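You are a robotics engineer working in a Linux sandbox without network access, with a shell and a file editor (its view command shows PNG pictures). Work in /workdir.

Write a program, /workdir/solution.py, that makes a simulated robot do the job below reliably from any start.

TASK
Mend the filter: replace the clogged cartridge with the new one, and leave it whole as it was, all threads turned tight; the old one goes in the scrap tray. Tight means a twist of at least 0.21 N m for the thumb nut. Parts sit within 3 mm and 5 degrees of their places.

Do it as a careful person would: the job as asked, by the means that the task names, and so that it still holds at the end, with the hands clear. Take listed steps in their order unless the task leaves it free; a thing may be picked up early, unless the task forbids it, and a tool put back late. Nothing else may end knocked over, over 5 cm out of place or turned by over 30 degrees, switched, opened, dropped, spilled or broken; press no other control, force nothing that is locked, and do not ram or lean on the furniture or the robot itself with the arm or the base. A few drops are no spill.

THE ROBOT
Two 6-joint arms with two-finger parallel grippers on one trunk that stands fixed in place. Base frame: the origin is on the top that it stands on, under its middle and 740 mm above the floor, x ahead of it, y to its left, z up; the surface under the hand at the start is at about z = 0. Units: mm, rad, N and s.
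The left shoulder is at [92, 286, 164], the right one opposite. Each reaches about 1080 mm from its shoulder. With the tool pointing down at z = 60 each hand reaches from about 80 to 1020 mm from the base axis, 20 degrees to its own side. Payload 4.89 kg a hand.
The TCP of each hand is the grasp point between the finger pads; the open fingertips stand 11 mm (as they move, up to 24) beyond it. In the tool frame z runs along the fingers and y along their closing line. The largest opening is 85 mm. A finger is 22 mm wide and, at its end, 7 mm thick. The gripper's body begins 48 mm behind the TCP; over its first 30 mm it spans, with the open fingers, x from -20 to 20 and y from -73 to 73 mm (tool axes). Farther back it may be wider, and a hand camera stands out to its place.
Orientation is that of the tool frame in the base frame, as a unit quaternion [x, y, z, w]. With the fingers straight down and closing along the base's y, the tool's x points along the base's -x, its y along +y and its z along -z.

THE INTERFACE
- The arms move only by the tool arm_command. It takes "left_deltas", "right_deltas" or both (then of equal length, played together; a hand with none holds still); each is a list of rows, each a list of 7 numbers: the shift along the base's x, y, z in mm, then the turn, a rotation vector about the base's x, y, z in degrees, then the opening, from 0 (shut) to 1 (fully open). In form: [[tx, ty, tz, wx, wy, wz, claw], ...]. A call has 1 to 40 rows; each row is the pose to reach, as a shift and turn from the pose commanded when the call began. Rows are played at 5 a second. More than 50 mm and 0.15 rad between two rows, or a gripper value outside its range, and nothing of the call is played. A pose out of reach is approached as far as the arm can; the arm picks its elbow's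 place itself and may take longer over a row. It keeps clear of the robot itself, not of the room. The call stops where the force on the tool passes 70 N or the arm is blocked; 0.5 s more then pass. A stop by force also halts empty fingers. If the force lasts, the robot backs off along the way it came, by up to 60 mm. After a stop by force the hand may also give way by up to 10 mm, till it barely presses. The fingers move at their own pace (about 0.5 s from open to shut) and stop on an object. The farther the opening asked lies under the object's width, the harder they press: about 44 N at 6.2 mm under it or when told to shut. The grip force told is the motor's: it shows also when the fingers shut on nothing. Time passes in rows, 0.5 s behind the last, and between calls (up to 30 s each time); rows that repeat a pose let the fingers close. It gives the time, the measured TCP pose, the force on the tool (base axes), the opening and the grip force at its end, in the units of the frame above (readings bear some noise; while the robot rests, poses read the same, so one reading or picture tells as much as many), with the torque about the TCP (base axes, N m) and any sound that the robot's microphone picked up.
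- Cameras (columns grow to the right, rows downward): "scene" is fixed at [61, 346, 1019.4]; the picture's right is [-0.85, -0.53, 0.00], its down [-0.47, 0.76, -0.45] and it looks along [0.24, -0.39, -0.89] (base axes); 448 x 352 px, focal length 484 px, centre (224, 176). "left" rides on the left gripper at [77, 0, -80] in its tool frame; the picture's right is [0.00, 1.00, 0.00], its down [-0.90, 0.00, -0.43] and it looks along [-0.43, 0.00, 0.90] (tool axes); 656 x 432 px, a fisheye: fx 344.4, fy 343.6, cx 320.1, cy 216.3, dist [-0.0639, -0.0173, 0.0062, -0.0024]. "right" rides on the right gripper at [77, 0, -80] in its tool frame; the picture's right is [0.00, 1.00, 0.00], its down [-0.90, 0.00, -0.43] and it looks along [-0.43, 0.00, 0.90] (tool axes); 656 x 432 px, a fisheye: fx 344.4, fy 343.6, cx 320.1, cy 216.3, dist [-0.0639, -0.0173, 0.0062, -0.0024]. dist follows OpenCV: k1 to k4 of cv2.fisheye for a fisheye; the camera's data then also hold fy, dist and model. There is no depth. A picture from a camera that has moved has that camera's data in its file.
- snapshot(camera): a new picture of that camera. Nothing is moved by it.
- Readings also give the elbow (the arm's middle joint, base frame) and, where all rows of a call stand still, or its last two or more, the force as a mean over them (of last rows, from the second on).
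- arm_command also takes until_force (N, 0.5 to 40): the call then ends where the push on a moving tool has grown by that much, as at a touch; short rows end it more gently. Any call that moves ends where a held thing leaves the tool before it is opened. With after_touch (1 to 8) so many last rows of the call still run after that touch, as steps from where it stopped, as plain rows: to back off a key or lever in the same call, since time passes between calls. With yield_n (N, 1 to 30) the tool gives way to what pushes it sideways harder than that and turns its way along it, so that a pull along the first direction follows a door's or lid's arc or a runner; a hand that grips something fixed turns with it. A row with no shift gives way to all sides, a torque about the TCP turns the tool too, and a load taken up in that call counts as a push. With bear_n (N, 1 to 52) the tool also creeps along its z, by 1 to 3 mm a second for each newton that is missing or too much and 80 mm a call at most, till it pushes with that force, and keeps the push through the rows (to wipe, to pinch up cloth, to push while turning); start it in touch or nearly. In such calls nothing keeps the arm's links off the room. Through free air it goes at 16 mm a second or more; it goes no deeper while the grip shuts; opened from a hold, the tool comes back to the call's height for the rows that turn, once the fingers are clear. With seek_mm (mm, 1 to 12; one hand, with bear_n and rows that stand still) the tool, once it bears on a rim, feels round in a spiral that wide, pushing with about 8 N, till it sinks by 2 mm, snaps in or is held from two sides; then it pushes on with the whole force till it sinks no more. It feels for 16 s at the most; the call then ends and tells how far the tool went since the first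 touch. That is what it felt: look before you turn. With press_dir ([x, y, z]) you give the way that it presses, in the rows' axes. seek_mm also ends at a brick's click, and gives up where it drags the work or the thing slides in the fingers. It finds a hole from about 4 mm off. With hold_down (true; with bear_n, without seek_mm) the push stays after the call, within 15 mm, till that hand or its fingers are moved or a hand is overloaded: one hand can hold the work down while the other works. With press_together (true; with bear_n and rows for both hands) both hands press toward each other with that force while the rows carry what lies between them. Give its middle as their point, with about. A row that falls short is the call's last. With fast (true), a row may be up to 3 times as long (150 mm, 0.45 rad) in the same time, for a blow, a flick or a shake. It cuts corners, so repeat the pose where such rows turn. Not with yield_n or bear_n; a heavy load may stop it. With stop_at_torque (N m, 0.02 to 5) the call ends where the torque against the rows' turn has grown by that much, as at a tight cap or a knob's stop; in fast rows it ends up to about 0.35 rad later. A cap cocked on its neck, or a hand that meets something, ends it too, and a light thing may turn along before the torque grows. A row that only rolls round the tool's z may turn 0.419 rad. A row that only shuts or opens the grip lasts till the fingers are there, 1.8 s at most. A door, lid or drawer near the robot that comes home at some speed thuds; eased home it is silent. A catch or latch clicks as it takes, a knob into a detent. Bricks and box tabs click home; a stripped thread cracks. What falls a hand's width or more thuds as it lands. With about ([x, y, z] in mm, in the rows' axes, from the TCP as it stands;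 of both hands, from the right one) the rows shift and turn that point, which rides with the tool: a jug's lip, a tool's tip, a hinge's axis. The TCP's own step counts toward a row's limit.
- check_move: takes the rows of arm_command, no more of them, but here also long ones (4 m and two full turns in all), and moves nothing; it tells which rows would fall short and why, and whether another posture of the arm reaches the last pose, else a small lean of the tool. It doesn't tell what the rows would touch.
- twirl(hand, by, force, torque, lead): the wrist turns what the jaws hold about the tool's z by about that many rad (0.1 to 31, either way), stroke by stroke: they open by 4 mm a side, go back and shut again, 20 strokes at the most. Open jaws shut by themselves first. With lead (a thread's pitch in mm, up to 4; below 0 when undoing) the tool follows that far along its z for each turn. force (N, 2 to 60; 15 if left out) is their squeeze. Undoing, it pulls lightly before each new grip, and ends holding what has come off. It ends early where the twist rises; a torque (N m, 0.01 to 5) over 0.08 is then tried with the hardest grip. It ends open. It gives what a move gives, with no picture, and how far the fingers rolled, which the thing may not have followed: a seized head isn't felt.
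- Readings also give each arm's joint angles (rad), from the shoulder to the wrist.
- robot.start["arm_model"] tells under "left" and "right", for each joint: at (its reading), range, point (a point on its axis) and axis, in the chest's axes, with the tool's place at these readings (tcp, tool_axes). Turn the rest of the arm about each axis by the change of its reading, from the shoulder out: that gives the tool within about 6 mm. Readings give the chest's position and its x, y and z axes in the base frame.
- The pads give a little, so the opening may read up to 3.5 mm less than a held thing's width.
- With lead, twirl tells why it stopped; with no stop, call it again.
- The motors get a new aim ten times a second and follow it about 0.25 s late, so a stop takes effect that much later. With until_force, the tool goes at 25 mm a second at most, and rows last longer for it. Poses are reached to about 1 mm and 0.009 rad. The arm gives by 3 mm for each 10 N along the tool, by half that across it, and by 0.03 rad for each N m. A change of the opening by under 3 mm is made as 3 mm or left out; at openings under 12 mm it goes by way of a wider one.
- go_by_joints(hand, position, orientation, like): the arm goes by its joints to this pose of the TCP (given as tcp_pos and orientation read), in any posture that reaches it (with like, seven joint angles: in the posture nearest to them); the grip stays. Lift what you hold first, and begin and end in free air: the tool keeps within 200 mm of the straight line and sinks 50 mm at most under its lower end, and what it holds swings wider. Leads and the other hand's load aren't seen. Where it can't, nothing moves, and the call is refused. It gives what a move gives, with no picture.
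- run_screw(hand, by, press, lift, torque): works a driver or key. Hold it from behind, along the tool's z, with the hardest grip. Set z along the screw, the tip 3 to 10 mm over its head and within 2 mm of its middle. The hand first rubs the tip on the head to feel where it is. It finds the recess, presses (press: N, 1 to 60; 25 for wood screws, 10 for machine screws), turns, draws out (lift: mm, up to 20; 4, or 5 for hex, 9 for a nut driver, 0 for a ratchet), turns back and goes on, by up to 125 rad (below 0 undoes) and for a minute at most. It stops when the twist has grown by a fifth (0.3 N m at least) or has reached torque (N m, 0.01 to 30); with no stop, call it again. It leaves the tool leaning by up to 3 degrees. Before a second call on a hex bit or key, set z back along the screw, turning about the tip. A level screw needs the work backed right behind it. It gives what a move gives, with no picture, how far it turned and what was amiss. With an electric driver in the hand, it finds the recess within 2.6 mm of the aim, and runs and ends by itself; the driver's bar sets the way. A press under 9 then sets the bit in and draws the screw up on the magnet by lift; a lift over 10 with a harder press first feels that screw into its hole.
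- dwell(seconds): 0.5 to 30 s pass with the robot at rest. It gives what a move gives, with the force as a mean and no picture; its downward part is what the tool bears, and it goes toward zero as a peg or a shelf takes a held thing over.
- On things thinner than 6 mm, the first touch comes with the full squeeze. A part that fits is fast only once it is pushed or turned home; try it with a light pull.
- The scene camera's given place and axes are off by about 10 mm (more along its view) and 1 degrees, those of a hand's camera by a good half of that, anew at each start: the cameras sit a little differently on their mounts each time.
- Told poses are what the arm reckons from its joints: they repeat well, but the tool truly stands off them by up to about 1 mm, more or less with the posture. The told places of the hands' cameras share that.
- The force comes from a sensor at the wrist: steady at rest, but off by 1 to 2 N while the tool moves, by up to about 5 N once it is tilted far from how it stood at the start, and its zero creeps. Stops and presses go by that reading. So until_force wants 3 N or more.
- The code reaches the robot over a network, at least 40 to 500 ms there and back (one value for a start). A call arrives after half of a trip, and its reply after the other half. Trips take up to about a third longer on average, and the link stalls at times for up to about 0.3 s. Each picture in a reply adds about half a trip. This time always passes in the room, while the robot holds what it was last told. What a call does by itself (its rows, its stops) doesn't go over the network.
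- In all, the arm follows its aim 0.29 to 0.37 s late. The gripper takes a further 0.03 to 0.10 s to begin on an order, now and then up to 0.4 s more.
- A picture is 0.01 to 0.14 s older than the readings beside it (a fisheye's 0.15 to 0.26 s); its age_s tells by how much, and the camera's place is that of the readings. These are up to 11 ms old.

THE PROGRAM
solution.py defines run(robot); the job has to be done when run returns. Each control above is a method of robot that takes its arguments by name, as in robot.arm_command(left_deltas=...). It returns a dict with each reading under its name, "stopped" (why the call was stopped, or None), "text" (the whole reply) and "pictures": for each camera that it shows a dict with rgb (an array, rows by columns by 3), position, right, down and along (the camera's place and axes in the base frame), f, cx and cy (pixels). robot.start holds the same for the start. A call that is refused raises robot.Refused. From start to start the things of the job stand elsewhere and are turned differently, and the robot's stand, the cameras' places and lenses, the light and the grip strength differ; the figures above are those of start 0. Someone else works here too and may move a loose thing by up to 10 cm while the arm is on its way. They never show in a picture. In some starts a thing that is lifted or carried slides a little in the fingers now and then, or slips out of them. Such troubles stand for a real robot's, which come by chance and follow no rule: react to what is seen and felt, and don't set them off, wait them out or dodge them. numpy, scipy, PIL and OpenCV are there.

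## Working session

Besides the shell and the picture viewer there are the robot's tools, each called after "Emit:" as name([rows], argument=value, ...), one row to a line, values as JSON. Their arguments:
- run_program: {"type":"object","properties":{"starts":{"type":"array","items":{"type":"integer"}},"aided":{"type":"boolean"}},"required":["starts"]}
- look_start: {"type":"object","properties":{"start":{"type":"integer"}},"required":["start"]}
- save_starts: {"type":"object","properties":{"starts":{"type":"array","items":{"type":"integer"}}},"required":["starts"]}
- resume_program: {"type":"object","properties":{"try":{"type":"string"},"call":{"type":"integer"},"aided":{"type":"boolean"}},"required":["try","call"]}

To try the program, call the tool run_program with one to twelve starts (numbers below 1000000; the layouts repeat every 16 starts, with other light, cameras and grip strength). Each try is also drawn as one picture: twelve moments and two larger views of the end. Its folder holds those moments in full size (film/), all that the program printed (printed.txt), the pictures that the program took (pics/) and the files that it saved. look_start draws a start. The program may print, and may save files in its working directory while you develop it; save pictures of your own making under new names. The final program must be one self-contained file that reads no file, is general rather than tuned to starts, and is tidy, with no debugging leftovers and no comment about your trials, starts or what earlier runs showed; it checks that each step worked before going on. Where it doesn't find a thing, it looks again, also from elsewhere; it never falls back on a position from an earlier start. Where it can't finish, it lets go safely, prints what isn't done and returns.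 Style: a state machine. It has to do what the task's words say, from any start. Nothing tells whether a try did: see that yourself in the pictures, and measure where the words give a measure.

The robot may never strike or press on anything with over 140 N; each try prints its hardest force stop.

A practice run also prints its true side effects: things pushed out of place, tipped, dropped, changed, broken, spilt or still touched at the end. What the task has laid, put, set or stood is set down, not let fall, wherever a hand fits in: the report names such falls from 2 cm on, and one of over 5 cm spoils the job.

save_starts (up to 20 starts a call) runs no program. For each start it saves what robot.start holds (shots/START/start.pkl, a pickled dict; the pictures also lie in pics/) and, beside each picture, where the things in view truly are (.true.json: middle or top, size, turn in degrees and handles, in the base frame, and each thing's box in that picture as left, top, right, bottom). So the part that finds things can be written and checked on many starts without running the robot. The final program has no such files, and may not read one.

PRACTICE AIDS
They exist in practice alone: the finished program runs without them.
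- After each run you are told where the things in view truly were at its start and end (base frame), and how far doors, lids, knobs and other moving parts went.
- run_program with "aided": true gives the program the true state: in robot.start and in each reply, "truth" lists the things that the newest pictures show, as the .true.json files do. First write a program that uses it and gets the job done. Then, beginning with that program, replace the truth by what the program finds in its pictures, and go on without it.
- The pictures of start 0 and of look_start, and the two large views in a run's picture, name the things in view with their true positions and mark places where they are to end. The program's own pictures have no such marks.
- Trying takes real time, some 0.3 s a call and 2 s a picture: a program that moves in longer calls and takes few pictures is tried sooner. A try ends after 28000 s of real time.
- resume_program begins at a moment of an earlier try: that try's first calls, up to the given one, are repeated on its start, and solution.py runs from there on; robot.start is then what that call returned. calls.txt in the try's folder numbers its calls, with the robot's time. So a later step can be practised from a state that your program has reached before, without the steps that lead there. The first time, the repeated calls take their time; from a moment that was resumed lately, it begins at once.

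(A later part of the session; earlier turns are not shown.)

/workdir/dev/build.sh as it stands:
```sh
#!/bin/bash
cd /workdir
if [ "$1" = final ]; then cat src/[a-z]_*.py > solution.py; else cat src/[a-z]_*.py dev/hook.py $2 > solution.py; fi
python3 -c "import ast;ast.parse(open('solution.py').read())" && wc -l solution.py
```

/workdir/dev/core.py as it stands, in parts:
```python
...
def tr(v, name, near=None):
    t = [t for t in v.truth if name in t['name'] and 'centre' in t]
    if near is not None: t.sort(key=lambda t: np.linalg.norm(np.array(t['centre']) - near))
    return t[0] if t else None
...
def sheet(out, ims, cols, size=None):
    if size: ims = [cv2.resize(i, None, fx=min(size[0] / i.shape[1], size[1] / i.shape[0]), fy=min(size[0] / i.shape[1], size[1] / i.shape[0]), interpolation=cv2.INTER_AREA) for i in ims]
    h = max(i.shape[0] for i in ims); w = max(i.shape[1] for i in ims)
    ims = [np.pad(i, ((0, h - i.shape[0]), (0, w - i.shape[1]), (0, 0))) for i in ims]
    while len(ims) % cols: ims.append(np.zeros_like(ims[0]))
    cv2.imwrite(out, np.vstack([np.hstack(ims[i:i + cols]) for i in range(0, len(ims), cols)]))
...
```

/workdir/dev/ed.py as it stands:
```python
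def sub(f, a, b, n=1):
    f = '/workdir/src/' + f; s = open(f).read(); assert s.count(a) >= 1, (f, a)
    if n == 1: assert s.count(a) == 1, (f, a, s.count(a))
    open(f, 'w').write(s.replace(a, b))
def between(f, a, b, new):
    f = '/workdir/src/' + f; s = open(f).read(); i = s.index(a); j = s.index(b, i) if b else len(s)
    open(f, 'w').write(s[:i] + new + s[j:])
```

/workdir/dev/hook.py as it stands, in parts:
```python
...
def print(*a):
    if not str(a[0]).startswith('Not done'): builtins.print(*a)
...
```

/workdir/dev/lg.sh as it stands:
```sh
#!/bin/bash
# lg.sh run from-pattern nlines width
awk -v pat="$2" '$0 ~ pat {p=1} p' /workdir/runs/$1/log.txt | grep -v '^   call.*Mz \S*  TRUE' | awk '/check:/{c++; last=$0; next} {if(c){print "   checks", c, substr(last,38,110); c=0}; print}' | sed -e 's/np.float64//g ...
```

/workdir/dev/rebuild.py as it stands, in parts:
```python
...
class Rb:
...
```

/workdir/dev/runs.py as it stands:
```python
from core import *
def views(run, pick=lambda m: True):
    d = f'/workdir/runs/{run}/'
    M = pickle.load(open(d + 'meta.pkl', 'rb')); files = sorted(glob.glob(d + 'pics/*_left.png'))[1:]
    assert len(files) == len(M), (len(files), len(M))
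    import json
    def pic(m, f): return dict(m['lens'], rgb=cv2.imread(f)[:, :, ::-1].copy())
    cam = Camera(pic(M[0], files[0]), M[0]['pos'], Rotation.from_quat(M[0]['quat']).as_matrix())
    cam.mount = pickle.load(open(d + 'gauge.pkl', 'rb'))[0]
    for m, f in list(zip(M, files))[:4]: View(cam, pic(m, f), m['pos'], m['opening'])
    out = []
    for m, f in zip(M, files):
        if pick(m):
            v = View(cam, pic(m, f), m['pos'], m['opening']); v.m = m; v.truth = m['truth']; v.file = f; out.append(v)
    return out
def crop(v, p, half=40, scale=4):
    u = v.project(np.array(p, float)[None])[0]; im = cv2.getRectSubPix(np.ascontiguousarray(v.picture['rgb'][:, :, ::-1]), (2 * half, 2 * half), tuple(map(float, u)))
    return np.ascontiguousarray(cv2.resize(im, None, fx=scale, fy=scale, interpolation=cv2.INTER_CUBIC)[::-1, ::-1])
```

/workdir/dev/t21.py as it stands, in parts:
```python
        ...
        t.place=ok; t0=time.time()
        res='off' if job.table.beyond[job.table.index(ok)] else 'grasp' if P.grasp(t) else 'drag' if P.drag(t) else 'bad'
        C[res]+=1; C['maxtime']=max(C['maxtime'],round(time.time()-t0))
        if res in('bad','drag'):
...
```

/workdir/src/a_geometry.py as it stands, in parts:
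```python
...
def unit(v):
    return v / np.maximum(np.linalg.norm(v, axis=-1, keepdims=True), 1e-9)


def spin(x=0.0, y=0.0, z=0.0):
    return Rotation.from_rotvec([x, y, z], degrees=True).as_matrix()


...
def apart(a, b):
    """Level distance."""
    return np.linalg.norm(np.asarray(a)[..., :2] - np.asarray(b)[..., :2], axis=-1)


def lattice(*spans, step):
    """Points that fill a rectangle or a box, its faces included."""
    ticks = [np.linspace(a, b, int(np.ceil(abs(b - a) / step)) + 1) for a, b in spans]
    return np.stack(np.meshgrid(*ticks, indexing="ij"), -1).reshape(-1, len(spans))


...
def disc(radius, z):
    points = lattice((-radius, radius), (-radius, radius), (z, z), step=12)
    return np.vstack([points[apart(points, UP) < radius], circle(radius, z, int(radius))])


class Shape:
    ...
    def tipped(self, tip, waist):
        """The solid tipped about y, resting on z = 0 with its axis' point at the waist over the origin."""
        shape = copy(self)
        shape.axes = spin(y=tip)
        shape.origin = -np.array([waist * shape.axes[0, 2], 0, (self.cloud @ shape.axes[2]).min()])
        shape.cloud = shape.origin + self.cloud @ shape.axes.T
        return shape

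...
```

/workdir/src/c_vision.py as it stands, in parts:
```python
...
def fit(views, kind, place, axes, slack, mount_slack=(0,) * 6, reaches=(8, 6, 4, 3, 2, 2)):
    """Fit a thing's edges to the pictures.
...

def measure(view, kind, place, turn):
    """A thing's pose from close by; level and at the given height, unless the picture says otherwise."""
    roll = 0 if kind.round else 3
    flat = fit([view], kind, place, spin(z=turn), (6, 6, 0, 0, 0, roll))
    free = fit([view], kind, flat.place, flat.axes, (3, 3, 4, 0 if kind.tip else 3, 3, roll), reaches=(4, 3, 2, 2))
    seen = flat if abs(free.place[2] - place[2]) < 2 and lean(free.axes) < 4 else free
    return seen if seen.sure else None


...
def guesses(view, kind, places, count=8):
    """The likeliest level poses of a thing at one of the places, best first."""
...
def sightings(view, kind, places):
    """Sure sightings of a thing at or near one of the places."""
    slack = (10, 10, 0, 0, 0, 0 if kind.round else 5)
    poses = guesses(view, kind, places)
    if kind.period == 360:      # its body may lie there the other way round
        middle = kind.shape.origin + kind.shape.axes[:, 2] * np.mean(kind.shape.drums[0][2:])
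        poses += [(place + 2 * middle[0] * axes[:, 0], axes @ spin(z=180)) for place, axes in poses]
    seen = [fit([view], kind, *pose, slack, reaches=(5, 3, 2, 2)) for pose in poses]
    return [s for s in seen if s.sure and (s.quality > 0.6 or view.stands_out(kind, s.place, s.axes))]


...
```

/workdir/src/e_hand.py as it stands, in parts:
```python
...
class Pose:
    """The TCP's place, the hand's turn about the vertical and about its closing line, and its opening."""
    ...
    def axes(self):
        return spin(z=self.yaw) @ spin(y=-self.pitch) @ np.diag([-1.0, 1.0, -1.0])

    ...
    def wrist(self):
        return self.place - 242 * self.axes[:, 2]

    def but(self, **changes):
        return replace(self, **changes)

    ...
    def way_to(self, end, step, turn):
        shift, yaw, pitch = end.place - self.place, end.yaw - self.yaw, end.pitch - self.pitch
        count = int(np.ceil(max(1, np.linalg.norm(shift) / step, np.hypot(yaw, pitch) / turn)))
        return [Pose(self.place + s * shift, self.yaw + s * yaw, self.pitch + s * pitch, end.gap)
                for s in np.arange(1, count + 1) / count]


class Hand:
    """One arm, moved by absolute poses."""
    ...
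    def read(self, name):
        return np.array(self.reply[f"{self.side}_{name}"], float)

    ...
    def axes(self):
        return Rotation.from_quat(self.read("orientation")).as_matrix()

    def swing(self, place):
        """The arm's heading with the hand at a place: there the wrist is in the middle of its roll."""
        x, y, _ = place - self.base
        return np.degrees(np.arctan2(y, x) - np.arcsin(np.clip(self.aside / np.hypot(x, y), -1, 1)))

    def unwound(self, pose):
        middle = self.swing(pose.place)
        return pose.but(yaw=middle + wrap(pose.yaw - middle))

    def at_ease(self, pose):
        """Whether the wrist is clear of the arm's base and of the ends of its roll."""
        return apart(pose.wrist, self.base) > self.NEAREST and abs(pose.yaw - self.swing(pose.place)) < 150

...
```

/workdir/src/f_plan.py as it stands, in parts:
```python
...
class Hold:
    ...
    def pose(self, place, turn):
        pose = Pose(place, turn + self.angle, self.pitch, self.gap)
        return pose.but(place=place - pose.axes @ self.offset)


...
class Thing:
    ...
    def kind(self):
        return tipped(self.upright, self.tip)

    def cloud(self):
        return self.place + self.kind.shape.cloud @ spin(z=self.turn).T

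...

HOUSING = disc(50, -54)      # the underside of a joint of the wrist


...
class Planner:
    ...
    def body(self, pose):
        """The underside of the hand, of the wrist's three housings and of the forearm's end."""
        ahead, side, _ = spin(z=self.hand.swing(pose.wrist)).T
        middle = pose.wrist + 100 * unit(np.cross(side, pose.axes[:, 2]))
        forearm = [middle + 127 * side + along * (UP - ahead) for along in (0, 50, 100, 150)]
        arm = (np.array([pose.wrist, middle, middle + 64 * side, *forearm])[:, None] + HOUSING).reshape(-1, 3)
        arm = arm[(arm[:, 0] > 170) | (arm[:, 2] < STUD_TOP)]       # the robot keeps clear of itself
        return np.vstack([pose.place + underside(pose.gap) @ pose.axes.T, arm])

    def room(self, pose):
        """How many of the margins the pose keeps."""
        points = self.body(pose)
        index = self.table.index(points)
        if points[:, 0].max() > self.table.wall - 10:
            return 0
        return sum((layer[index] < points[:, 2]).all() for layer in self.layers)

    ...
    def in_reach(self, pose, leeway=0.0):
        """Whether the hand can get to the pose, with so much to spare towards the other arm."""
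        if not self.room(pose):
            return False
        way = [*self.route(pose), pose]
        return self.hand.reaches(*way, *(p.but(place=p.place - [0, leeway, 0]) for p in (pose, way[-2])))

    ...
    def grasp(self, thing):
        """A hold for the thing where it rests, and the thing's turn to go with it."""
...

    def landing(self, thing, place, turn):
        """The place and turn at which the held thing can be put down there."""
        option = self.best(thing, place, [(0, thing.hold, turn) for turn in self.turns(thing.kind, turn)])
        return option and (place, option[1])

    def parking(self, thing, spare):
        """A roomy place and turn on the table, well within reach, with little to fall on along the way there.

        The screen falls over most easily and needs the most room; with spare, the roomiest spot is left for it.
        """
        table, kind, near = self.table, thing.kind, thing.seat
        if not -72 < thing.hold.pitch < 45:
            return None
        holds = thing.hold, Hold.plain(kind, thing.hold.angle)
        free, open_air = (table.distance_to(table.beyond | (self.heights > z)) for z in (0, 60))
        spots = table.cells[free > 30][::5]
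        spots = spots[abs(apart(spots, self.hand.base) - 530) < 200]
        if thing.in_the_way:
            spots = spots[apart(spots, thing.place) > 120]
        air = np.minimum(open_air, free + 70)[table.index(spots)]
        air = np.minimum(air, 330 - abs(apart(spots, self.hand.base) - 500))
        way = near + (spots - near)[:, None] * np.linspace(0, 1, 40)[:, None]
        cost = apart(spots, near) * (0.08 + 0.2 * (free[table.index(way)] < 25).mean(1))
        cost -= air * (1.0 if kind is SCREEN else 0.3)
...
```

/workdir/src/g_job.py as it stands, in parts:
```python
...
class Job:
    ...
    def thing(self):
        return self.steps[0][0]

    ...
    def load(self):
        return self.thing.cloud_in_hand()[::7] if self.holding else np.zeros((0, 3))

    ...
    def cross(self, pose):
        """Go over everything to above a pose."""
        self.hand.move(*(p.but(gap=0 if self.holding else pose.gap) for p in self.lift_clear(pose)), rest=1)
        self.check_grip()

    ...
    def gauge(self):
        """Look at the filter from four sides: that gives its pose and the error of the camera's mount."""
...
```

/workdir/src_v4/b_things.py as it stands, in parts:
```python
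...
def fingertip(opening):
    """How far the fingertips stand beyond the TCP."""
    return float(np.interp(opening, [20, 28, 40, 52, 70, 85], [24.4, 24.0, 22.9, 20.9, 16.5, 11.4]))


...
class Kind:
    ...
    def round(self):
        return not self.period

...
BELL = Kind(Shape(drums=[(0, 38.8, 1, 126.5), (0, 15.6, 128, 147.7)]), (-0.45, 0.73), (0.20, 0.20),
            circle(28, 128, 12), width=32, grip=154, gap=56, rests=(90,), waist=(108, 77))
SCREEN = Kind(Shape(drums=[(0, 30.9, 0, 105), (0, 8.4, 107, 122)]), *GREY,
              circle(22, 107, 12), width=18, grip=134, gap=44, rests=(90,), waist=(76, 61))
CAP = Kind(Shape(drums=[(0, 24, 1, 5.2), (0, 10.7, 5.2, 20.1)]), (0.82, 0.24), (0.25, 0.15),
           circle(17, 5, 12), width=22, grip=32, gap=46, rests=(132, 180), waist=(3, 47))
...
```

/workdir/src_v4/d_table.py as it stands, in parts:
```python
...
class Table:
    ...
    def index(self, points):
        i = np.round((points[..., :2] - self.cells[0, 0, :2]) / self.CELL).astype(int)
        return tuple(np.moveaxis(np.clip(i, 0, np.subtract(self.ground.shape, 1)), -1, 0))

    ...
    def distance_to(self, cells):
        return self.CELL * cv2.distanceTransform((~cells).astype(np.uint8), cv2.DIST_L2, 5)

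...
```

Emit:
resume_program(try="024_start10", call=214, aided=true)

```text
start 10: the program ran to its end; ended at 701 s after 105 calls; force stops 0; side effects: none; picture: runs/029_start10/film.png
truly, at the start (base frame, mm): new cartridge middle [266.0, -73.0, 40.0], turned 44.0 degrees; blue filter bell middle [310.0, 95.0, 98.0], turned -90.0 degrees; yellow yoke middle [310.0, 95.0, 179.0], turned -90.0 degrees; thumb nut middle [310.0, 157.0, 191.0], turned -90.0 degrees; thumb nut middle [310.0, 33.0, 191.0], turned -90.0 degrees; scrap tray top [398.0, -223.0, 4.0], turned -62.0 degrees; filter leaflet middle [593.0, 0.0, 133.0], turned -89.0 degrees; scrap tray middle [398.0, -223.0, 15.0], turned -62.0 degrees
truly, at the end (base frame, mm): new cartridge middle [310.0, 94.0, 64.0], turned -120.0 degrees; red end cap middle [420.0, 224.0, 11.0], turned -45.0 degrees; steel screen middle [392.0, 327.0, 62.0], turned -180.0 degrees; blue filter bell middle [135.0, -72.0, 74.0], turned 120.0 degrees; yellow yoke middle [151.0, 100.0, 6.0], turned -90.0 degrees; thumb nut middle [559.0, 355.0, 7.0], turned -108.0 degrees; thumb nut middle [396.0, -72.0, 7.0], turned -83.0 degrees; clogged cartridge middle [398.0, -222.0, 44.0], turned -90.0 degrees; scrap tray top [398.0, -223.0, 4.0], turned -62.0 degrees; filter leaflet middle [593.0, 0.0, 133.0], turned -89.0 degrees; scrap tray middle [398.0, -223.0, 15.0], turned -62.0 degrees; red bottle middle [330.0, -460.0, 64.0], turned -84.0 degrees; green bottle middle [335.0, -370.0, 64.0], turned -87.0 degrees; blue bottle middle [235.0, -460.0, 64.0], turned -94.0 degrees; yellow bottle middle [240.0, -370.0, 64.0], turned -99.0 degrees; bottle leaflet middle [579.0, -705.0, 133.0],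 turned -90.0 degrees
.. new cartridge drag -> SEARCH
.. new cartridge drag -> SEARCH
T new cartridge SEAT grip stopped in row 10 (left hand): the arm was blocked [244. -96.  42.]
STEP DONE
```

```bash
cd /workdir && grep -E 'leant|^GRIP|^DRAG|spot#|landing' runs/029_start10/log.txt | sed -e 's/np.float64//g; s/array//g; s/  */ /g' | cut -c1-200; dev/build.sh dev dev/blob5.py
```

```text
DRAG new cartridge/SEAT t=501.7 call=2 aim=[ 222.4 -123.3 300. ] yaw=-60 pitch=0 place=[ 223.1 -123.1 0. ] tip=90 turn=56
 spot#13 new cartridge True [237.5 -98.3 0. ] tip 90 turn 56 TRUE [236.0, -98.0] z-7.0 tilt 90 yaw -34.0
 spot#16 new cartridge True [237. -98.5 0. ] tip 90 turn 56 TRUE [236.0, -98.0] z-7.0 tilt 90 yaw -34.0
DRAG new cartridge/SEAT t=524.6 call=16 aim=[237.5 -98.3 300. ] yaw=-57 pitch=0 place=[237. -98.5 0. ] tip=90 turn=56
 spot#27 new cartridge True [252.3 -76.2 0. ] tip 90 turn 56 TRUE [251.0, -76.0] z-7.0 tilt 90 yaw -34.0
 spot#30 new cartridge True [252.7 -76.5 0. ] tip 90 turn 56 TRUE [251.0, -76.0] z-7.0 tilt 90 yaw -34.0
GRIP new cartridge/SEAT t=560.2 call=34 aim=[242.2 -92.1 104.5] yaw=-124 pitch=20 place=[251.8 -77.2 0. ] tip=90 turn=56
 call 36 t 565.7 tcp [243.9, -96.0, 41.9] open 73.2 F [0.6, -1.0, -0.7] Mz -0.03 the left forearm leant on something, up to 80 N | hardest press of base, trunk or arm so far: 80 N | stops so far: 1 | 
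GRIP new cartridge/SEAT t=583.9 call=42 aim=[251.8 -77.2 105.1] yaw=56 pitch=0 place=[252.3 -75.5 0. ] tip=90 turn=56
 landing (([276., -64., 0.]), (-75.0)) regrip False -> PUT_DOWN
GRIP new cartridge/SEAT t=630.2 call=73 aim=[278. -71.6 100.5] yaw=-75 pitch=-60 place=[275.8 -63. 0. ] tip=90 turn=-75
 landing (([ 296., -104., 0.]), (30.0)) regrip True -> PUT_DOWN
GRIP new cartridge/SEAT t=672.0 call=90 aim=[ 296. -104. 148.] yaw=30 pitch=0 place=[ 296.4 -103.7 0. ] tip=0.0 turn=30
 landing (([310.3, 95.5, 24. ]), (45.0)) regrip False -> PUT_DOWN
1553 solution.py
```

Emit:
resume_program(try="024_start5", call=395, aided=true)

```text
start 5: the program ran to its end; ended at 967 s after 116 calls; force stops 0; side effects: none; picture: runs/030_start5/film.png
truly, at the start (base frame, mm): new cartridge middle [187.0, 52.0, 40.0], turned -84.0 degrees; blue filter bell middle [310.0, 95.0, 98.0], turned -90.0 degrees; yellow yoke middle [310.0, 95.0, 179.0], turned -90.0 degrees; thumb nut middle [310.0, 157.0, 191.0], turned -90.0 degrees; thumb nut middle [310.0, 33.0, 191.0], turned -90.0 degrees; scrap tray top [286.0, -71.0, 4.0], turned -95.0 degrees; filter leaflet middle [538.0, 202.0, 133.0], turned -104.0 degrees
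truly, at the end (base frame, mm): new cartridge middle [309.0, 95.0, 64.0], turned 29.0 degrees; red end cap middle [309.0, 95.0, 115.0], turned 65.0 degrees; steel screen middle [418.0, -18.0, 31.0], turned -106.0 degrees; blue filter bell middle [545.0, -116.0, 74.0], turned -165.0 degrees; yellow yoke middle [389.0, 380.0, 6.0], turned 45.0 degrees; thumb nut middle [357.0, 268.0, 7.0], turned -106.0 degrees; thumb nut middle [149.0, -85.0, 7.0], turned -129.0 degrees; clogged cartridge middle [285.0, -70.0, 44.0], turned -90.0 degrees; scrap tray top [285.0, -71.0, 4.0], turned -95.0 degrees; scrap tray middle [285.0, -71.0, 15.0], turned -95.0 degrees; filter leaflet middle [538.0, 202.0, 133.0], turned -103.0 degrees; red bottle middle [330.0, -460.0, 64.0], turned -84.0 degrees; green bottle middle [335.0, -370.0, 64.0], turned -87.0 degrees; blue bottle middle [235.0, -460.0, 64.0], turned -94.0 degrees; yellow bottle middle [240.0, -370.0, 64.0], turned -99.0 degrees; bottle leaflet middle [579.0, -705.0, 133.0], turned -90.0 degrees
T screen SEAT search the screen is nowhere to be seen [403. -14. 300.]
Stopped: no headway with the screen.
```

```bash
cd /workdir && dev/build.sh dev dev/blob9.py
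```

```text
1553 solution.py
```

Emit:
resume_program(try="024_start9", call=215, aided=true)

```text
start 9: the program ran to its end; ended at 570 s after 47 calls; force stops 0; side effects: none; picture: runs/031_start9/film.png
truly, at the start (base frame, mm): new cartridge middle [296.0, -117.0, 40.0], turned -44.0 degrees; blue filter bell middle [310.0, 95.0, 98.0], turned -90.0 degrees; yellow yoke middle [310.0, 95.0, 179.0], turned -90.0 degrees; thumb nut middle [310.0, 157.0, 191.0], turned -90.0 degrees; thumb nut middle [310.0, 33.0, 191.0], turned -90.0 degrees; scrap tray top [440.0, -222.0, 4.0], turned -92.0 degrees; filter leaflet middle [548.0, 157.0, 133.0], turned -93.0 degrees; scrap tray middle [440.0, -222.0, 15.0], turned -92.0 degrees
truly, at the end (base frame, mm): new cartridge middle [310.0, 96.0, 64.0], turned -23.0 degrees; red end cap middle [308.0, -220.0, 11.0], turned 75.0 degrees; steel screen middle [160.0, -72.0, 62.0], turned 180.0 degrees; blue filter bell middle [393.0, 403.0, 74.0], turned -180.0 degrees; yellow yoke middle [140.0, 97.0, 6.0], turned -90.0 degrees; thumb nut middle [357.0, 271.0, 7.0], turned -106.0 degrees; thumb nut middle [368.0, -56.0, 7.0], turned -72.0 degrees; clogged cartridge middle [439.0, -221.0, 44.0], turned -90.0 degrees; scrap tray top [440.0, -222.0, 4.0], turned -92.0 degrees; filter leaflet middle [548.0, 157.0, 133.0], turned -93.0 degrees; red bottle middle [330.0, -460.0, 64.0], turned -84.0 degrees; scrap tray middle [440.0, -222.0, 15.0], turned -92.0 degrees; green bottle middle [335.0, -370.0, 64.0], turned -87.0 degrees; blue bottle middle [235.0, -460.0, 64.0], turned -94.0 degrees; yellow bottle middle [240.0, -370.0, 64.0], turned -99.0 degrees; bottle leaflet middle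 [579.0, -705.0, 133.0], turned -90.0 degrees
STEP DONE
```

```bash
cd /workdir && dev/build.sh dev dev/blob0.py
```

```text
1553 solution.py
```

Emit:
resume_program(try="022_start0", call=159, aided=true)

```text
start 0: the program ran to its end; ended at 907 s after 349 calls; force stops 0; side effects: none; picture: runs/032_start0/film.png
truly, at the start (base frame, mm): new cartridge middle [206.0, 170.0, 40.0], turned -67.0 degrees; blue filter bell middle [310.0, 95.0, 98.0], turned -90.0 degrees; yellow yoke middle [310.0, 95.0, 179.0], turned -90.0 degrees; thumb nut middle [310.0, 157.0, 191.0], turned -90.0 degrees; thumb nut middle [310.0, 33.0, 191.0], turned -90.0 degrees; scrap tray top [238.0, -102.0, 4.0], turned -79.0 degrees; filter leaflet middle [621.0, 53.0, 133.0], turned -90.0 degrees
truly, at the end (base frame, mm): new cartridge middle [206.0, 170.0, 40.0], turned -67.0 degrees; red end cap middle [310.0, 95.0, 115.0], turned -90.0 degrees; steel screen middle [386.0, 332.0, 62.0], turned 157.0 degrees; blue filter bell middle [344.0, -241.0, 74.0], turned -179.0 degrees; yellow yoke middle [119.0, 88.0, 6.0], turned -60.0 degrees; thumb nut middle [544.0, 380.0, 7.0], turned -107.0 degrees; thumb nut middle [372.0, -116.0, 7.0], turned -113.0 degrees; clogged cartridge middle [310.0, 95.0, 64.0], turned -90.0 degrees; scrap tray top [238.0, -103.0, 4.0], turned -79.0 degrees; red bottle middle [330.0, -460.0, 64.0], turned -84.0 degrees; filter leaflet middle [621.0, 53.0, 133.0], turned -90.0 degrees; green bottle middle [335.0, -370.0, 64.0], turned -87.0 degrees; blue bottle middle [235.0, -460.0, 64.0], turned -94.0 degrees; yellow bottle middle [240.0, -370.0, 64.0], turned -99.0 degrees; bottle leaflet middle [579.0, -705.0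, 133.0], turned -90.0 degrees
.. screen drag -> SEARCH
.. screen put_down -> CARRY
.. screen put_down -> CARRY
.. screen put_down -> CARRY
.. screen put_down -> CARRY
.. screen put_down -> CARRY
STEP DONE
```

```bash
cd /workdir/dev && ./lg.sh 032_start0 'DRAG' 400 150 | grep -E '^PUT_DOWN|landing|touch' | head -12; python3 - <<'E'
from rebuild import *
st = pickle.load(open(f'/workdir/shots/0/start.pkl', 'rb')); m=st['arm_model']['left']
for k in ('at','point','axis'): print(k, np.round(m[k],2).tolist())
print(m['tcp'])
h=Hand(Rb(st),'left'); print(h.base,h.aside)
for p in [Pose(np.array([243.9,-96,41.9]),-124,20),Pose(np.array([295.7,-120,89.]),-96,31),Pose(np.array([202.1,-107.8,78.4]),-90,40)]:
    ahead, side, _ = spin(z=h.swing(p.wrist)).T
    middle = p.wrist + 100 * unit(np.cross(side, p.axes[:, 2]))
    for stud in ([310,33,199],[310,157,199]):
        d=np.array(stud)-middle; print(p.wrist.round(), middle.round(), 'stud from middle: ahead, side, up', np.round([d@ahead,d@side,d[2]]))
E
```

```text
 call 15 t 401.3 tcp [192.3, 358.2, 86.0] open 0.0 F [-0.8, 1.0, 2.8] Mz -0.02 touch TRUE [179.0, 362.0] z-9.0 tilt 90 yaw -39.0
 landing (([380., 320., 0.]), (30.0)) regrip True -> PUT_DOWN
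PUT_DOWN screen/TABLE t=498.2 call=68 aim=[377.1 318.3 302.6] yaw=30 pitch=30 place=[196.4 308.6 0. ] tip=0 turn=3
 landing (([424., -36., 0.]), (45.0)) regrip True -> PUT_DOWN
PUT_DOWN screen/TABLE t=521.4 call=87 aim=[421.6 -38.4 302.6] yaw=45 pitch=30 place=[196.4 308.6 0. ] tip=0 turn=3
 landing (([432., 220., 0.]), (-45.0)) regrip True -> PUT_DOWN
PUT_DOWN screen/TABLE t=545.3 call=106 aim=[429.6 222.4 302.6] yaw=-45 pitch=30 place=[196.4 308.6 0. ] tip=0 turn=3
 landing (([464., 368., 0.]), (-45.0)) regrip True -> PUT_DOWN
PUT_DOWN screen/TABLE t=569.9 call=137 aim=[461.6 370.4 302.6] yaw=-45 pitch=30 place=[196.4 308.6 0. ] tip=0 turn=3
 landing (([636., 396., 0.]), (0.0)) regrip True -> PUT_DOWN
PUT_DOWN screen/TABLE t=595.8 call=173 aim=[632.6 396. 302.6] yaw=-0 pitch=30 place=[196.4 308.6 0. ] tip=0 turn=3
 landing (([204., 4., 0.]), (-45.0)) regrip True -> PUT_DOWN
at [-0.24, -0.18, 0.0, 1.71, 1.53, 1.57, -0.23]
point [[60.0, 420.0, 0.0], [92.3, 285.8, 0.0], [92.3, 285.8, 0.0], [-14.4, 394.9, 417.8], [366.3, 486.6, 435.5], [396.1, 363.1, 435.5], [493.4, 386.6, 335.6]]
axis [[0.0, 0.0, -1.0], [-0.23, 0.97, 0.0], [0.0, 0.0, 0.0], [-0.23, 0.97, 0.0], [0.23, -0.97, 0.0], [0.97, 0.23, 0.0], [-0.0, -0.0, 1.0]]
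[493.5, 386.8, 193.5]
[ 60.  420.1 164. ] -133.75939
[290. -27. 269.] [223.  46. 261.] stud from middle: ahead, side, up [ 69.  55. -62.]
[290. -27. 269.] [223.  46. 261.] stud from middle: ahead, side, up [-23. 139. -62.]
[309.   4. 296.] [240.  68. 262.] stud from middle: ahead, side, up [ 75.  22. -63.]
[309.   4. 296.] [240.  68. 262.] stud from middle: ahead, side, up [-10. 113. -63.]
[202.  48. 264.] [147. 112. 210.] stud from middle: ahead, side, up [166.  72. -11.]
[202.  48. 264.] [147. 112. 210.] stud from middle: ahead, side, up [ 71. 153. -11.]
```

```bash
cd /workdir/dev && ./lg.sh 032_start0 'DRAG' 400 170 | grep -v checks | sed -n '1,26p'
```

```text
DRAG screen/TABLE t=384.3 call=2 aim=[384. 336.4 319.7] yaw=129 pitch=0 place=[169.8 350.5 0. ] tip=90 turn=-128
 call 15 t 401.3 tcp [192.3, 358.2, 86.0] open 0.0 F [-0.8, 1.0, 2.8] Mz -0.02 touch TRUE [179.0, 362.0] z-9.0 tilt 90 yaw -39.0
SEARCH screen/TABLE t=404.6 call=16 aim=[137.2 287.4 82. ] yaw=-38 pitch=-30 place=[169.8 350.5 0. ] tip=90 turn=-128
 spot#20 screen False [169.8 350.5 0. ] tip 90 turn -128 TRUE [164.0, 307.0] z-3.0 tilt 90 yaw 92.0
 spot#23 screen True [148.6 306.7 0. ] tip 90 turn -178 TRUE [164.0, 307.0] z-3.0 tilt 90 yaw 92.0
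 spot#26 screen False [148.6 306.7 0. ] tip 90 turn -178 TRUE [164.0, 307.0] z-3.0 tilt 90 yaw 92.0
 spot#29 screen True [148.7 306.5 0. ] tip 90 turn -178 TRUE [164.0, 307.0] z-3.0 tilt 90 yaw 92.0
 spot#32 screen False [148.7 306.5 0. ] tip 90 turn -178 TRUE [164.0, 307.0] z-3.0 tilt 90 yaw 92.0
 spot#35 screen True [149.4 306.4 0. ] tip 90 turn -178 TRUE [164.0, 307.0] z-3.0 tilt 90 yaw 92.0
 spot#38 screen False [149.4 306.4 0. ] tip 90 turn -178 TRUE [164.0, 307.0] z-3.0 tilt 90 yaw 92.0
 spot#43 screen True [150. 306.1 0. ] tip 90 turn -177 TRUE [164.0, 307.0] z-3.0 tilt 90 yaw 92.0
 spot#46 screen False [150. 306.1 0. ] tip 90 turn -177 TRUE [164.0, 307.0] z-3.0 tilt 90 yaw 92.0
 spot#49 screen False [150. 306.1 0. ] tip 90 turn -177 TRUE [164.0, 307.0] z-3.0 tilt 90 yaw 92.0
 spot#52 screen True [196.7 308.3 0. ] tip 90 turn 3 TRUE [164.0, 307.0] z-3.0 tilt 90 yaw 92.0
 spot#55 screen True [196.3 309.1 0. ] tip 90 turn 3 TRUE [164.0, 307.0] z-3.0 tilt 90 yaw 92.0
LOCATE screen/TABLE t=470.0 call=55 aim=[196.7 308.3 300. ] yaw=10 pitch=0 place=[196.3 309.1 0. ] tip=90 turn=3
 fit#59 90 [196.4 308.6 0. ] h 3 d=[ 0.2 -0.5 0. ] lean 0.0 q 0.47 tint 0.99 TRUE [164.0, 307.0] z-3.0 tilt 90 yaw 92.0
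 fit#59 90 [197. 308.4 1.2] h 3 d=[ 0.5 -0.3 1.2] lean 0.3 q 0.53 tint 0.99 TRUE [164.0, 307.0] z-3.0 tilt 90 yaw 92.0
GRIP screen/TABLE t=482.4 call=59 aim=[202.1 309.4 104.3] yaw=3 pitch=-60 place=[196.4 308.6 0. ] tip=90 turn=3
 fit#62 90 [196.5 308.5 0. ] h 3 d=[ 0. -0.2 0. ] lean 0.0 q 0.48 tint 0.98 TRUE [164.0, 307.0] z-3.0 tilt 90 yaw 92.0
CARRY screen/TABLE t=489.7 call=63 aim=[202.2 308.9 34.3] yaw=3 pitch=-60 place=[196.4 308.6 0. ] tip=90 turn=3
 fit#68 screen [379.5 319.2 219.8] h 30 d=[-0.6 -0.3 -1.2] lean 1.5 q 0.13 tint 0.93 TRUE [403.0, 333.0] z242.0 tilt 96 yaw 91.0
 fit#68 screen [379. 318.8 218.4] h 30 d=[-1.1 -0.7 -2.5] lean 0.0 q 0.03 tint 0.93 TRUE [403.0, 333.0] z242.0 tilt 96 yaw 91.0
 bare 1.00
 landing (([380., 320., 0.]), (30.0)) regrip True -> PUT_DOWN
PUT_DOWN screen/TABLE t=498.2 call=68 aim=[377.1 318.3 302.6] yaw=30 pitch=30 place=[196.4 308.6 0. ] tip=0 turn=3
```

```bash
cd /workdir/dev && cp ../runs/022_start0/gauge.pkl ../runs/032_start0/ && python3 - <<'E'
from runs import *
d='/workdir/runs/032_start0/'
M=pickle.load(open(d+'meta.pkl','rb')); files=sorted(glob.glob(d+'pics/*_left.png')); print(len(M),len(files))
files=files[-len(M):]
ims=[cv2.imread(f)[::-1,::-1] for m,f in zip(M,files) if m['call'] in (23,26,52,55,59,62)]
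sheet('/workdir/pics/v.png', [np.ascontiguousarray(i) for i in ims], 3, size=(492,324))
E
```

```text
61 63
```

View /workdir/pics/v.png

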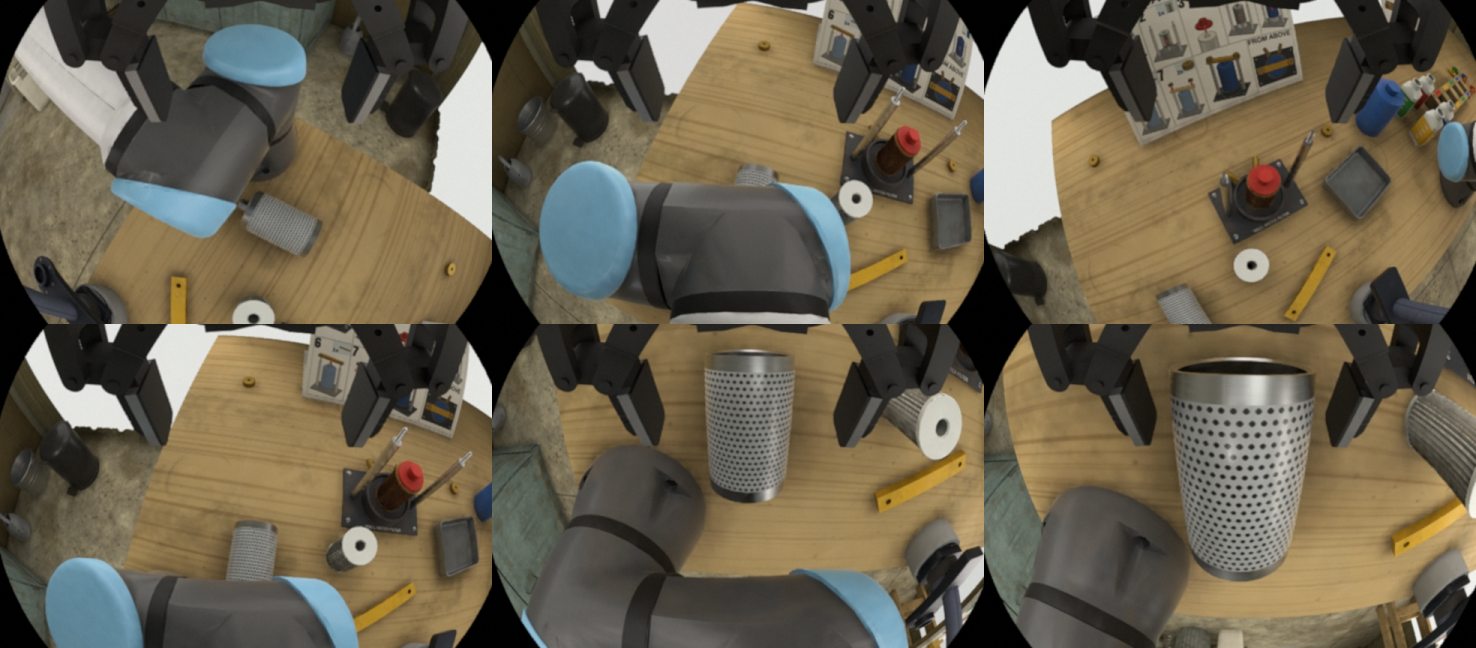

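```bash
cd /workdir && python3 - <<'E'
import sys; sys.path.insert(0,'dev')
from ed import *
sub('c_vision.py', '''def measure(view, kind, place, turn):
    """A thing's pose from close by; level and at the given height, unless the picture says otherwise."""
    roll = 0 if kind.round else 3
    flat = fit([view], kind, place, spin(z=turn), (6, 6, 0, 0, 0, roll))
''', '''def either_way(kind, place, axes):
    """A pose and, for a fallen thing with unlike ends, the one in which its body lies there the other way round."""
    yield place, axes
    if kind.period == 360:
        middle = kind.shape.origin + kind.shape.axes[:, 2] * np.mean(kind.shape.drums[0][2:])
        yield place + 2 * middle[0] * axes[:, 0], axes @ spin(z=180)


def measure(view, kind, place, turn):
    """A thing's pose from close by; level and at the given height, unless the picture says otherwise."""
    roll = 0 if kind.round else 3
    flats = [fit([view], kind, *pose, (6, 6, 0, 0, 0, roll)) for pose in either_way(kind, place, spin(z=turn))]
    flat = max(flats, key=lambda s: s.quality)
''')
between('c_vision.py', '''    poses = guesses(view, kind, places)
''', '''    seen = [fit([view], kind, *pose, slack, reaches=(5''', '''    poses = [pose for guess in guesses(view, kind, places) for pose in either_way(kind, *guess)]
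''')
sub('f_plan.py', '''HOUSING = disc(50, -54)      # the underside of a joint of the wrist
''', '''WRIST, FOREARM = disc(50, -54), disc(60, -66)       # the undersides of their housings
''')
sub('f_plan.py', '''        arm = (np.array([pose.wrist, middle, middle + 64 * side, *forearm])[:, None] + HOUSING).reshape(-1, 3)
''', '''        arm = np.vstack([at + WRIST for at in (pose.wrist, middle, middle + 64 * side)] + [at + FOREARM for at in forearm])
''')
E
dev/build.sh dev; cd dev; for r in 027_start1:024_start1 028_start15:024_start15 ; do cp ../runs/${r#*:}/gauge.pkl ../runs/${r%:*}/; done; sed -i "s#files = sorted(glob.glob(d + 'pics/\*_left.png'))\[1:\]#files = sorted(glob.glob(d + 'pics/*_left.png'))[-len(M):]#" runs.py; cat > t22.py <<'E'
from runs import *
import os
KEY={'screen':('screen',SCREEN),'bell':('bell',BELL),'end cap':('cap',CAP)}
for d in sorted(glob.glob('/workdir/runs/0[123]*')):
    run=d.split('/')[-1]
    if run<'016' or not os.path.exists(d+'/gauge.pkl'): continue
    M=pickle.load(open(d+'/meta.pkl','rb')); pick=lambda m: m['state']=='locate' and m.get('tip') in (90,132) and m['thing'] in KEY
    if not any(map(pick,M)): continue
    for v in views(run,pick)[:4]:
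        m=v.m; k=tipped(KEY[m['thing']][1],m['tip']); T=tr(v,KEY[m['thing']][0],m['place'])
        S=[fit([v],k,*p,(6,6,0,0,0,3)) for p in either_way(k,m['place'],spin(z=m['turn']))]
        if T: print(run,m['call'],m['thing'],'pitch',round(m['aim'][1]),'tilt',T['tilt'],[(round(apart(s.place+s.axes@((k.shape.cloud.max(0)+k.shape.cloud.min(0))/2),T['centre'])),round(float(s.quality),2),round(s.evidence)) for s in S])
E
python3 t22.py
```

```text
1541 solution.py
017_start2 143 bell pitch 30 tilt 90 [(1, 0.56, 64), (20, 0.55, 52)]
018_start13 151 bell pitch 0 tilt 90 [(21, 0.71, 56), (0, 0.72, 57)]
018_start13 159 bell pitch 0 tilt 90 [(21, 0.75, 59), (0, 0.75, 59)]
018_start13 165 bell pitch 0 tilt 90 [(21, 0.75, 59), (0, 0.75, 59)]
018_start13 184 bell pitch 30 tilt 90 [(27, 0.42, 17), (6, 0.49, 32)]
018_start2 178 screen pitch 20 tilt 86 [(150, 0.14, -40), (150, 0.23, -18)]
018_start2 189 screen pitch 30 tilt 86 [(124, 0.16, -36), (106, 0.2, -23)]
018_start2 209 screen pitch -20 tilt 86 [(146, 0.13, -23), (147, 0.14, -15)]
018_start2 245 screen pitch 30 tilt 86 [(138, 0.17, -34), (121, 0.19, -25)]
018_start7 223 screen pitch 20 tilt 90 [(618, 0.23, -22), (615, 0.25, -15)]
018_start7 231 screen pitch 30 tilt 90 [(642, 0.18, -32), (625, 0.18, -26)]
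019_start1 142 bell pitch 30 tilt 90 [(1, 0.43, 29), (22, 0.42, 21)]
019_start1 150 bell pitch -60 tilt 90 [(2, 0.53, 43), (22, 0.54, 43)]
019_start1 193 screen pitch 30 tilt 90 [(1, 0.4, 23), (18, 0.42, 23)]
019_start13 151 bell pitch 30 tilt 90 [(0, 0.51, 48), (21, 0.5, 38)]
019_start8 187 bell pitch 30 tilt 90 [(0, 0.48, 44), (21, 0.47, 34)]
019_start8 230 screen pitch 30 tilt 90 [(2, 0.41, 20), (19, 0.41, 17)]
020_start109 218 screen pitch -25 tilt 90 [(1, 0.54, 41), (18, 0.52, 37)]
020_start109 237 screen pitch 30 tilt 90 [(15, 0.15, -36), (23, 0.16, -29)]
020_start109 245 screen pitch 30 tilt 90 [(0, 0.5, 44), (17, 0.51, 38)]
020_start131 305 screen pitch 30 tilt 90 [(18, 0.41, 22), (1, 0.48, 33)]
021_start0 229 screen pitch 30 tilt 90 [(2, 0.47, 35), (19, 0.49, 35)]
021_start12 144 bell pitch 0 tilt 90 [(0, 0.53, 39), (21, 0.5, 45)]
021_start12 170 bell pitch -60 tilt 90 [(1, 0.57, 52), (21, 0.62, 59)]
021_start12 238 screen pitch 30 tilt 90 [(2, 0.44, 27), (18, 0.45, 22)]
021_start3 161 screen pitch -5 tilt 90 [(1, 0.5, 43), (18, 0.48, 28)]
021_start3 179 screen pitch 30 tilt 90 [(1, 0.4, 22), (18, 0.43, 22)]
021_start4 140 bell pitch 0 tilt 90 [(1, 0.66, 55), (20, 0.67, 53)]
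021_start4 159 bell pitch 30 tilt 90 [(1, 0.6, 70), (20, 0.63, 64)]
021_start4 367 screen pitch -20 tilt 90 [(18, 0.35, 4), (1, 0.4, 14)]
021_start4 399 screen pitch 30 tilt 90 [(24, 0.13, -40), (16, 0.14, -31)]
021_start9 228 end cap pitch 30 tilt 128 [(5, 0.38, 9), (7, 0.18, -11)]
021_start9 274 end cap pitch 30 tilt 129 [(5, 0.41, 12), (10, 0.21, -7)]
021_start9 320 end cap pitch 30 tilt 129 [(4, 0.41, 12), (9, 0.19, -8)]
021_start9 366 end cap pitch 30 tilt 129 [(4, 0.4, 11), (10, 0.18, -9)]
022_start3 367 screen pitch 30 tilt 90 [(1, 0.12, -43), (14, 0.16, -28)]
022_start3 430 bell pitch -25 tilt 107 [(18, 0.15, -22), (6, 0.16, -26)]
022_start3 501 bell pitch -25 tilt 107 [(19, 0.16, -19), (4, 0.11, -35)]
022_start3 507 bell pitch -5 tilt 107 [(21, 0.07, -40), (4, 0.07, -46)]
022_start4 190 screen pitch -5 tilt 90 [(1, 0.42, 21), (17, 0.42, 19)]
022_start4 208 screen pitch 30 tilt 90 [(1, 0.44, 30), (17, 0.47, 31)]
022_start7 315 bell pitch 30 tilt 90 [(1, 0.63, 78), (20, 0.64, 66)]
024_start1 277 screen pitch 30 tilt 90 [(1, 0.42, 25), (18, 0.46, 27)]
027_start1 34 screen pitch -20 tilt 90 [(1, 0.69, 66), (18, 0.67, 58)]
027_start1 54 screen pitch 30 tilt 90 [(1, 0.47, 37), (18, 0.49, 34)]
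028_start15 104 screen pitch -60 tilt 90 [(0, 0.55, 51), (17, 0.56, 49)]
032_start0 59 screen pitch -60 tilt 90 [(17, 0.45, 35), (0, 0.5, 39)]
032_start0 229 screen pitch 30 tilt 89 [(18, 0.28, -5), (1, 0.3, 1)]
032_start0 240 screen pitch 30 tilt 89 [(18, 0.31, -4), (1, 0.35, 4)]
032_start0 251 screen pitch 0 tilt 89 [(2, 0.32, -1), (19, 0.29, -8)]
```

```bash
cd /workdir && python3 - <<'E'
import sys; sys.path.insert(0,'dev')
from ed import *
between('c_vision.py', 'def either_way', 'def measure', '')
sub('c_vision.py', '''    flats = [fit([view], kind, *pose, (6, 6, 0, 0, 0, roll)) for pose in either_way(kind, place, spin(z=turn))]
    flat = max(flats, key=lambda s: s.quality)
''', '''    flat = fit([view], kind, place, spin(z=turn), (6, 6, 0, 0, 0, roll))
''')
sub('c_vision.py', '''    poses = [pose for guess in guesses(view, kind, places) for pose in either_way(kind, *guess)]
''', '''    poses = guesses(view, kind, places)
    if kind.period == 360:      # its body may lie there the other way round
        middle = kind.shape.origin + kind.shape.axes[:, 2] * np.mean(kind.shape.drums[0][2:])
        poses += [(place + 2 * middle[0] * axes[:, 0], axes @ spin(z=180)) for place, axes in poses]
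''')
E
diff src/c_vision.py src_v4/c_vision.py; sed -n '/def drag/,/return None/p' src/f_plan.py
```

```text
202c202
< def guesses(view, kind, places, count=8):
---
> def guesses(view, kind, places, count=4):
212c212
<     t, k = np.unravel_index(np.argsort(-tinted, axis=None)[:40000], tinted.shape)
---
>     t, k = np.unravel_index(np.argsort(-tinted, axis=None)[:12000], tinted.shape)
231c231
<     return [s for s in seen if s.sure and (s.quality > 0.6 or view.stands_out(kind, s.place, s.axes))]
---
>     return [s for s in seen if s.sure and view.stands_out(kind, s.place, s.axes)]
    def drag(self, thing):
        """Where shut fingers can press on a fallen thing, and pull it along its axis to where it can be held."""
        cloud, axis = thing.kind.shape.cloud, spin(z=thing.turn)[:, 0]
        top = thing.place + cloud[:, 0].mean() * axis + cloud[:, 2].max() * UP
        presses = [Pose(top, thing.turn + side, pitch, 0) for pitch in (0, -15, 15, -30, 30) for side in (-90, 90)]
        presses = [self.hand.unwound(pose.but(place=top - fingertip(0) * pose.axes[:, 2])) for pose in presses]
        for length, way in product(range(30, 301, 30), (axis, -axis)):
            lane = top + np.outer(np.ptp(cloud[:, 0]) / 2 + np.arange(length), way)
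            moved = replace(thing, place=thing.place + length * way, barred=())
            if self.layers[-1][self.table.index(lane)].any() or not self.grasp(moved):
                continue
            for start in presses:
                end = start.but(place=start.place + length * way)
                free = all(self.hand.at_ease(pose) and self.room(pose) for pose in start.way_to(end, 10, 1))
                if free and self.in_reach(start) and self.in_reach(end):
                    return start, end
        return None
```

```bash
cd /workdir && python3 - <<'E'
import sys; sys.path.insert(0,'dev')
from ed import *
between('f_plan.py', '    def drag(self, thing):', '    def landing(', '''    def clearances(self):
        """Maps of the distance to the nearest thing, and to the nearest tall one."""
        return (self.table.distance_to(self.table.beyond | (self.heights > z)) for z in (0, 60))

    def drag(self, thing):
        """Where shut fingers can press on a fallen thing, and where they then go to pull and roll it into the open."""
        cloud, axes = thing.kind.shape.cloud, spin(z=thing.turn)
        top = thing.place + axes @ [cloud[:, 0].mean(), 0, cloud[:, 2].max()]
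        spine = top + np.outer(np.linspace(-0.35, 0.35, 8) * np.ptp(cloud[:, 0]), axes[:, 0])
        shifts = lattice((-300, 300), (-22, 22), (0, 0), step=22)
        lanes = spine + (shifts @ axes.T)[:, None, None] * np.linspace(0, 1, 30)[:, None, None]
        free, open_air = (distance[self.table.index(lanes)].min(-1) for distance in self.clearances())
        gain = np.minimum(open_air[:, -1], 110) - open_air[:, 0] - 0.1 * abs(shifts[:, 0])
        gain[free.min(1) < np.minimum(free[:, 0], 20)] = 0
        presses = [Pose(top, thing.turn + side, pitch, 0) for pitch in (0, -15, 15, -30, 30) for side in (-90, 90)]
        presses = [self.hand.unwound(pose.but(place=top - fingertip(0) * pose.axes[:, 2])) for pose in presses]
        for k, start in product(np.argsort(-gain)[:(gain > 5).sum()], filter(self.in_reach, presses)):
            end = start.but(place=start.place + axes @ (shifts[k] * [1, 2, 0]))      # it rolls half as far
            if all(self.hand.at_ease(pose) and self.room(pose) for pose in start.way_to(end, 10, 1)) and self.in_reach(end):
                return start, end
        return None

''')
sub('f_plan.py', '''        free, open_air = (table.distance_to(table.beyond | (self.heights > z)) for z in (0, 60))
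''', '''        free, open_air = self.clearances()
''')
s=open('/workdir/dev/t21.py').read()
s=s.replace("""        res='off' if job.table.beyond[job.table.index(ok)] else 'grasp' if P.grasp(t) else 'drag' if P.drag(t) else 'bad'
""","""        res='off' if job.table.beyond[job.table.index(ok)] else 'grasp' if P.grasp(t) else 'bad'
        for n in range(5):
            d=res=='bad' and P.drag(t)
            if not d: break
            A=spin(z=t.turn); t.place=t.place+A@((d[1].place-d[0].place)@A*[1,.5,0])
            if P.grasp(t): res='drag'; C[n]+=1
        t.place=ok
""")
open('/workdir/dev/t21.py','w').write(s)
E
dev/build.sh dev; cd dev; time python3 t21.py; cd ..; dev/build.sh dev dev/blob5.py
```

```text
1539 solution.py
Counter({'grasp': 172, 'drag': 20, 0: 18, 'off': 9, 'bad': 6, 'maxtime': 4, 1: 1, 2: 1})
1557 solution.py
real	1m35.796s
user	1m31.498s
sys	0m7.904s
```

Emit:
resume_program(try="024_start5", call=395, aided=true)

```text
start 5: the program ran to its end; ended at 988 s after 111 calls; force stops 0; side effects: none; picture: runs/033_start5/film.png
truly, at the start (base frame, mm): new cartridge middle [187.0, 52.0, 40.0], turned -84.0 degrees; blue filter bell middle [310.0, 95.0, 98.0], turned -90.0 degrees; yellow yoke middle [310.0, 95.0, 179.0], turned -90.0 degrees; thumb nut middle [310.0, 157.0, 191.0], turned -90.0 degrees; thumb nut middle [310.0, 33.0, 191.0], turned -90.0 degrees; scrap tray top [286.0, -71.0, 4.0], turned -95.0 degrees; filter leaflet middle [538.0, 202.0, 133.0], turned -104.0 degrees
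truly, at the end (base frame, mm): steel screen middle [310.0, 95.0, 86.0], turned 121.0 degrees; blue filter bell middle [545.0, -116.0, 74.0], turned -165.0 degrees; yellow yoke middle [389.0, 380.0, 6.0], turned 45.0 degrees; thumb nut middle [357.0, 268.0, 7.0], turned -106.0 degrees; thumb nut middle [149.0, -85.0, 7.0], turned -129.0 degrees; clogged cartridge middle [285.0, -70.0, 44.0], turned -90.0 degrees; scrap tray top [285.0, -71.0, 4.0], turned -95.0 degrees; scrap tray middle [285.0, -71.0, 15.0], turned -95.0 degrees; filter leaflet middle [538.0, 202.0, 133.0], turned -103.0 degrees; red bottle middle [330.0, -460.0, 64.0], turned -84.0 degrees; green bottle middle [335.0, -370.0, 64.0], turned -87.0 degrees; blue bottle middle [235.0, -460.0, 64.0], turned -94.0 degrees; yellow bottle middle [240.0, -370.0, 64.0], turned -99.0 degrees; bottle leaflet middle [579.0, -705.0, 133.0], turned -90.0 degrees
.. screen drag -> SEARCH
.. screen drag -> SEARCH
STEP DONE
```

```bash
cd /workdir && rm -rf src_v5 && cp -r src src_v5 && dev/build.sh dev dev/inject3.py
```

```text
1562 solution.py
```

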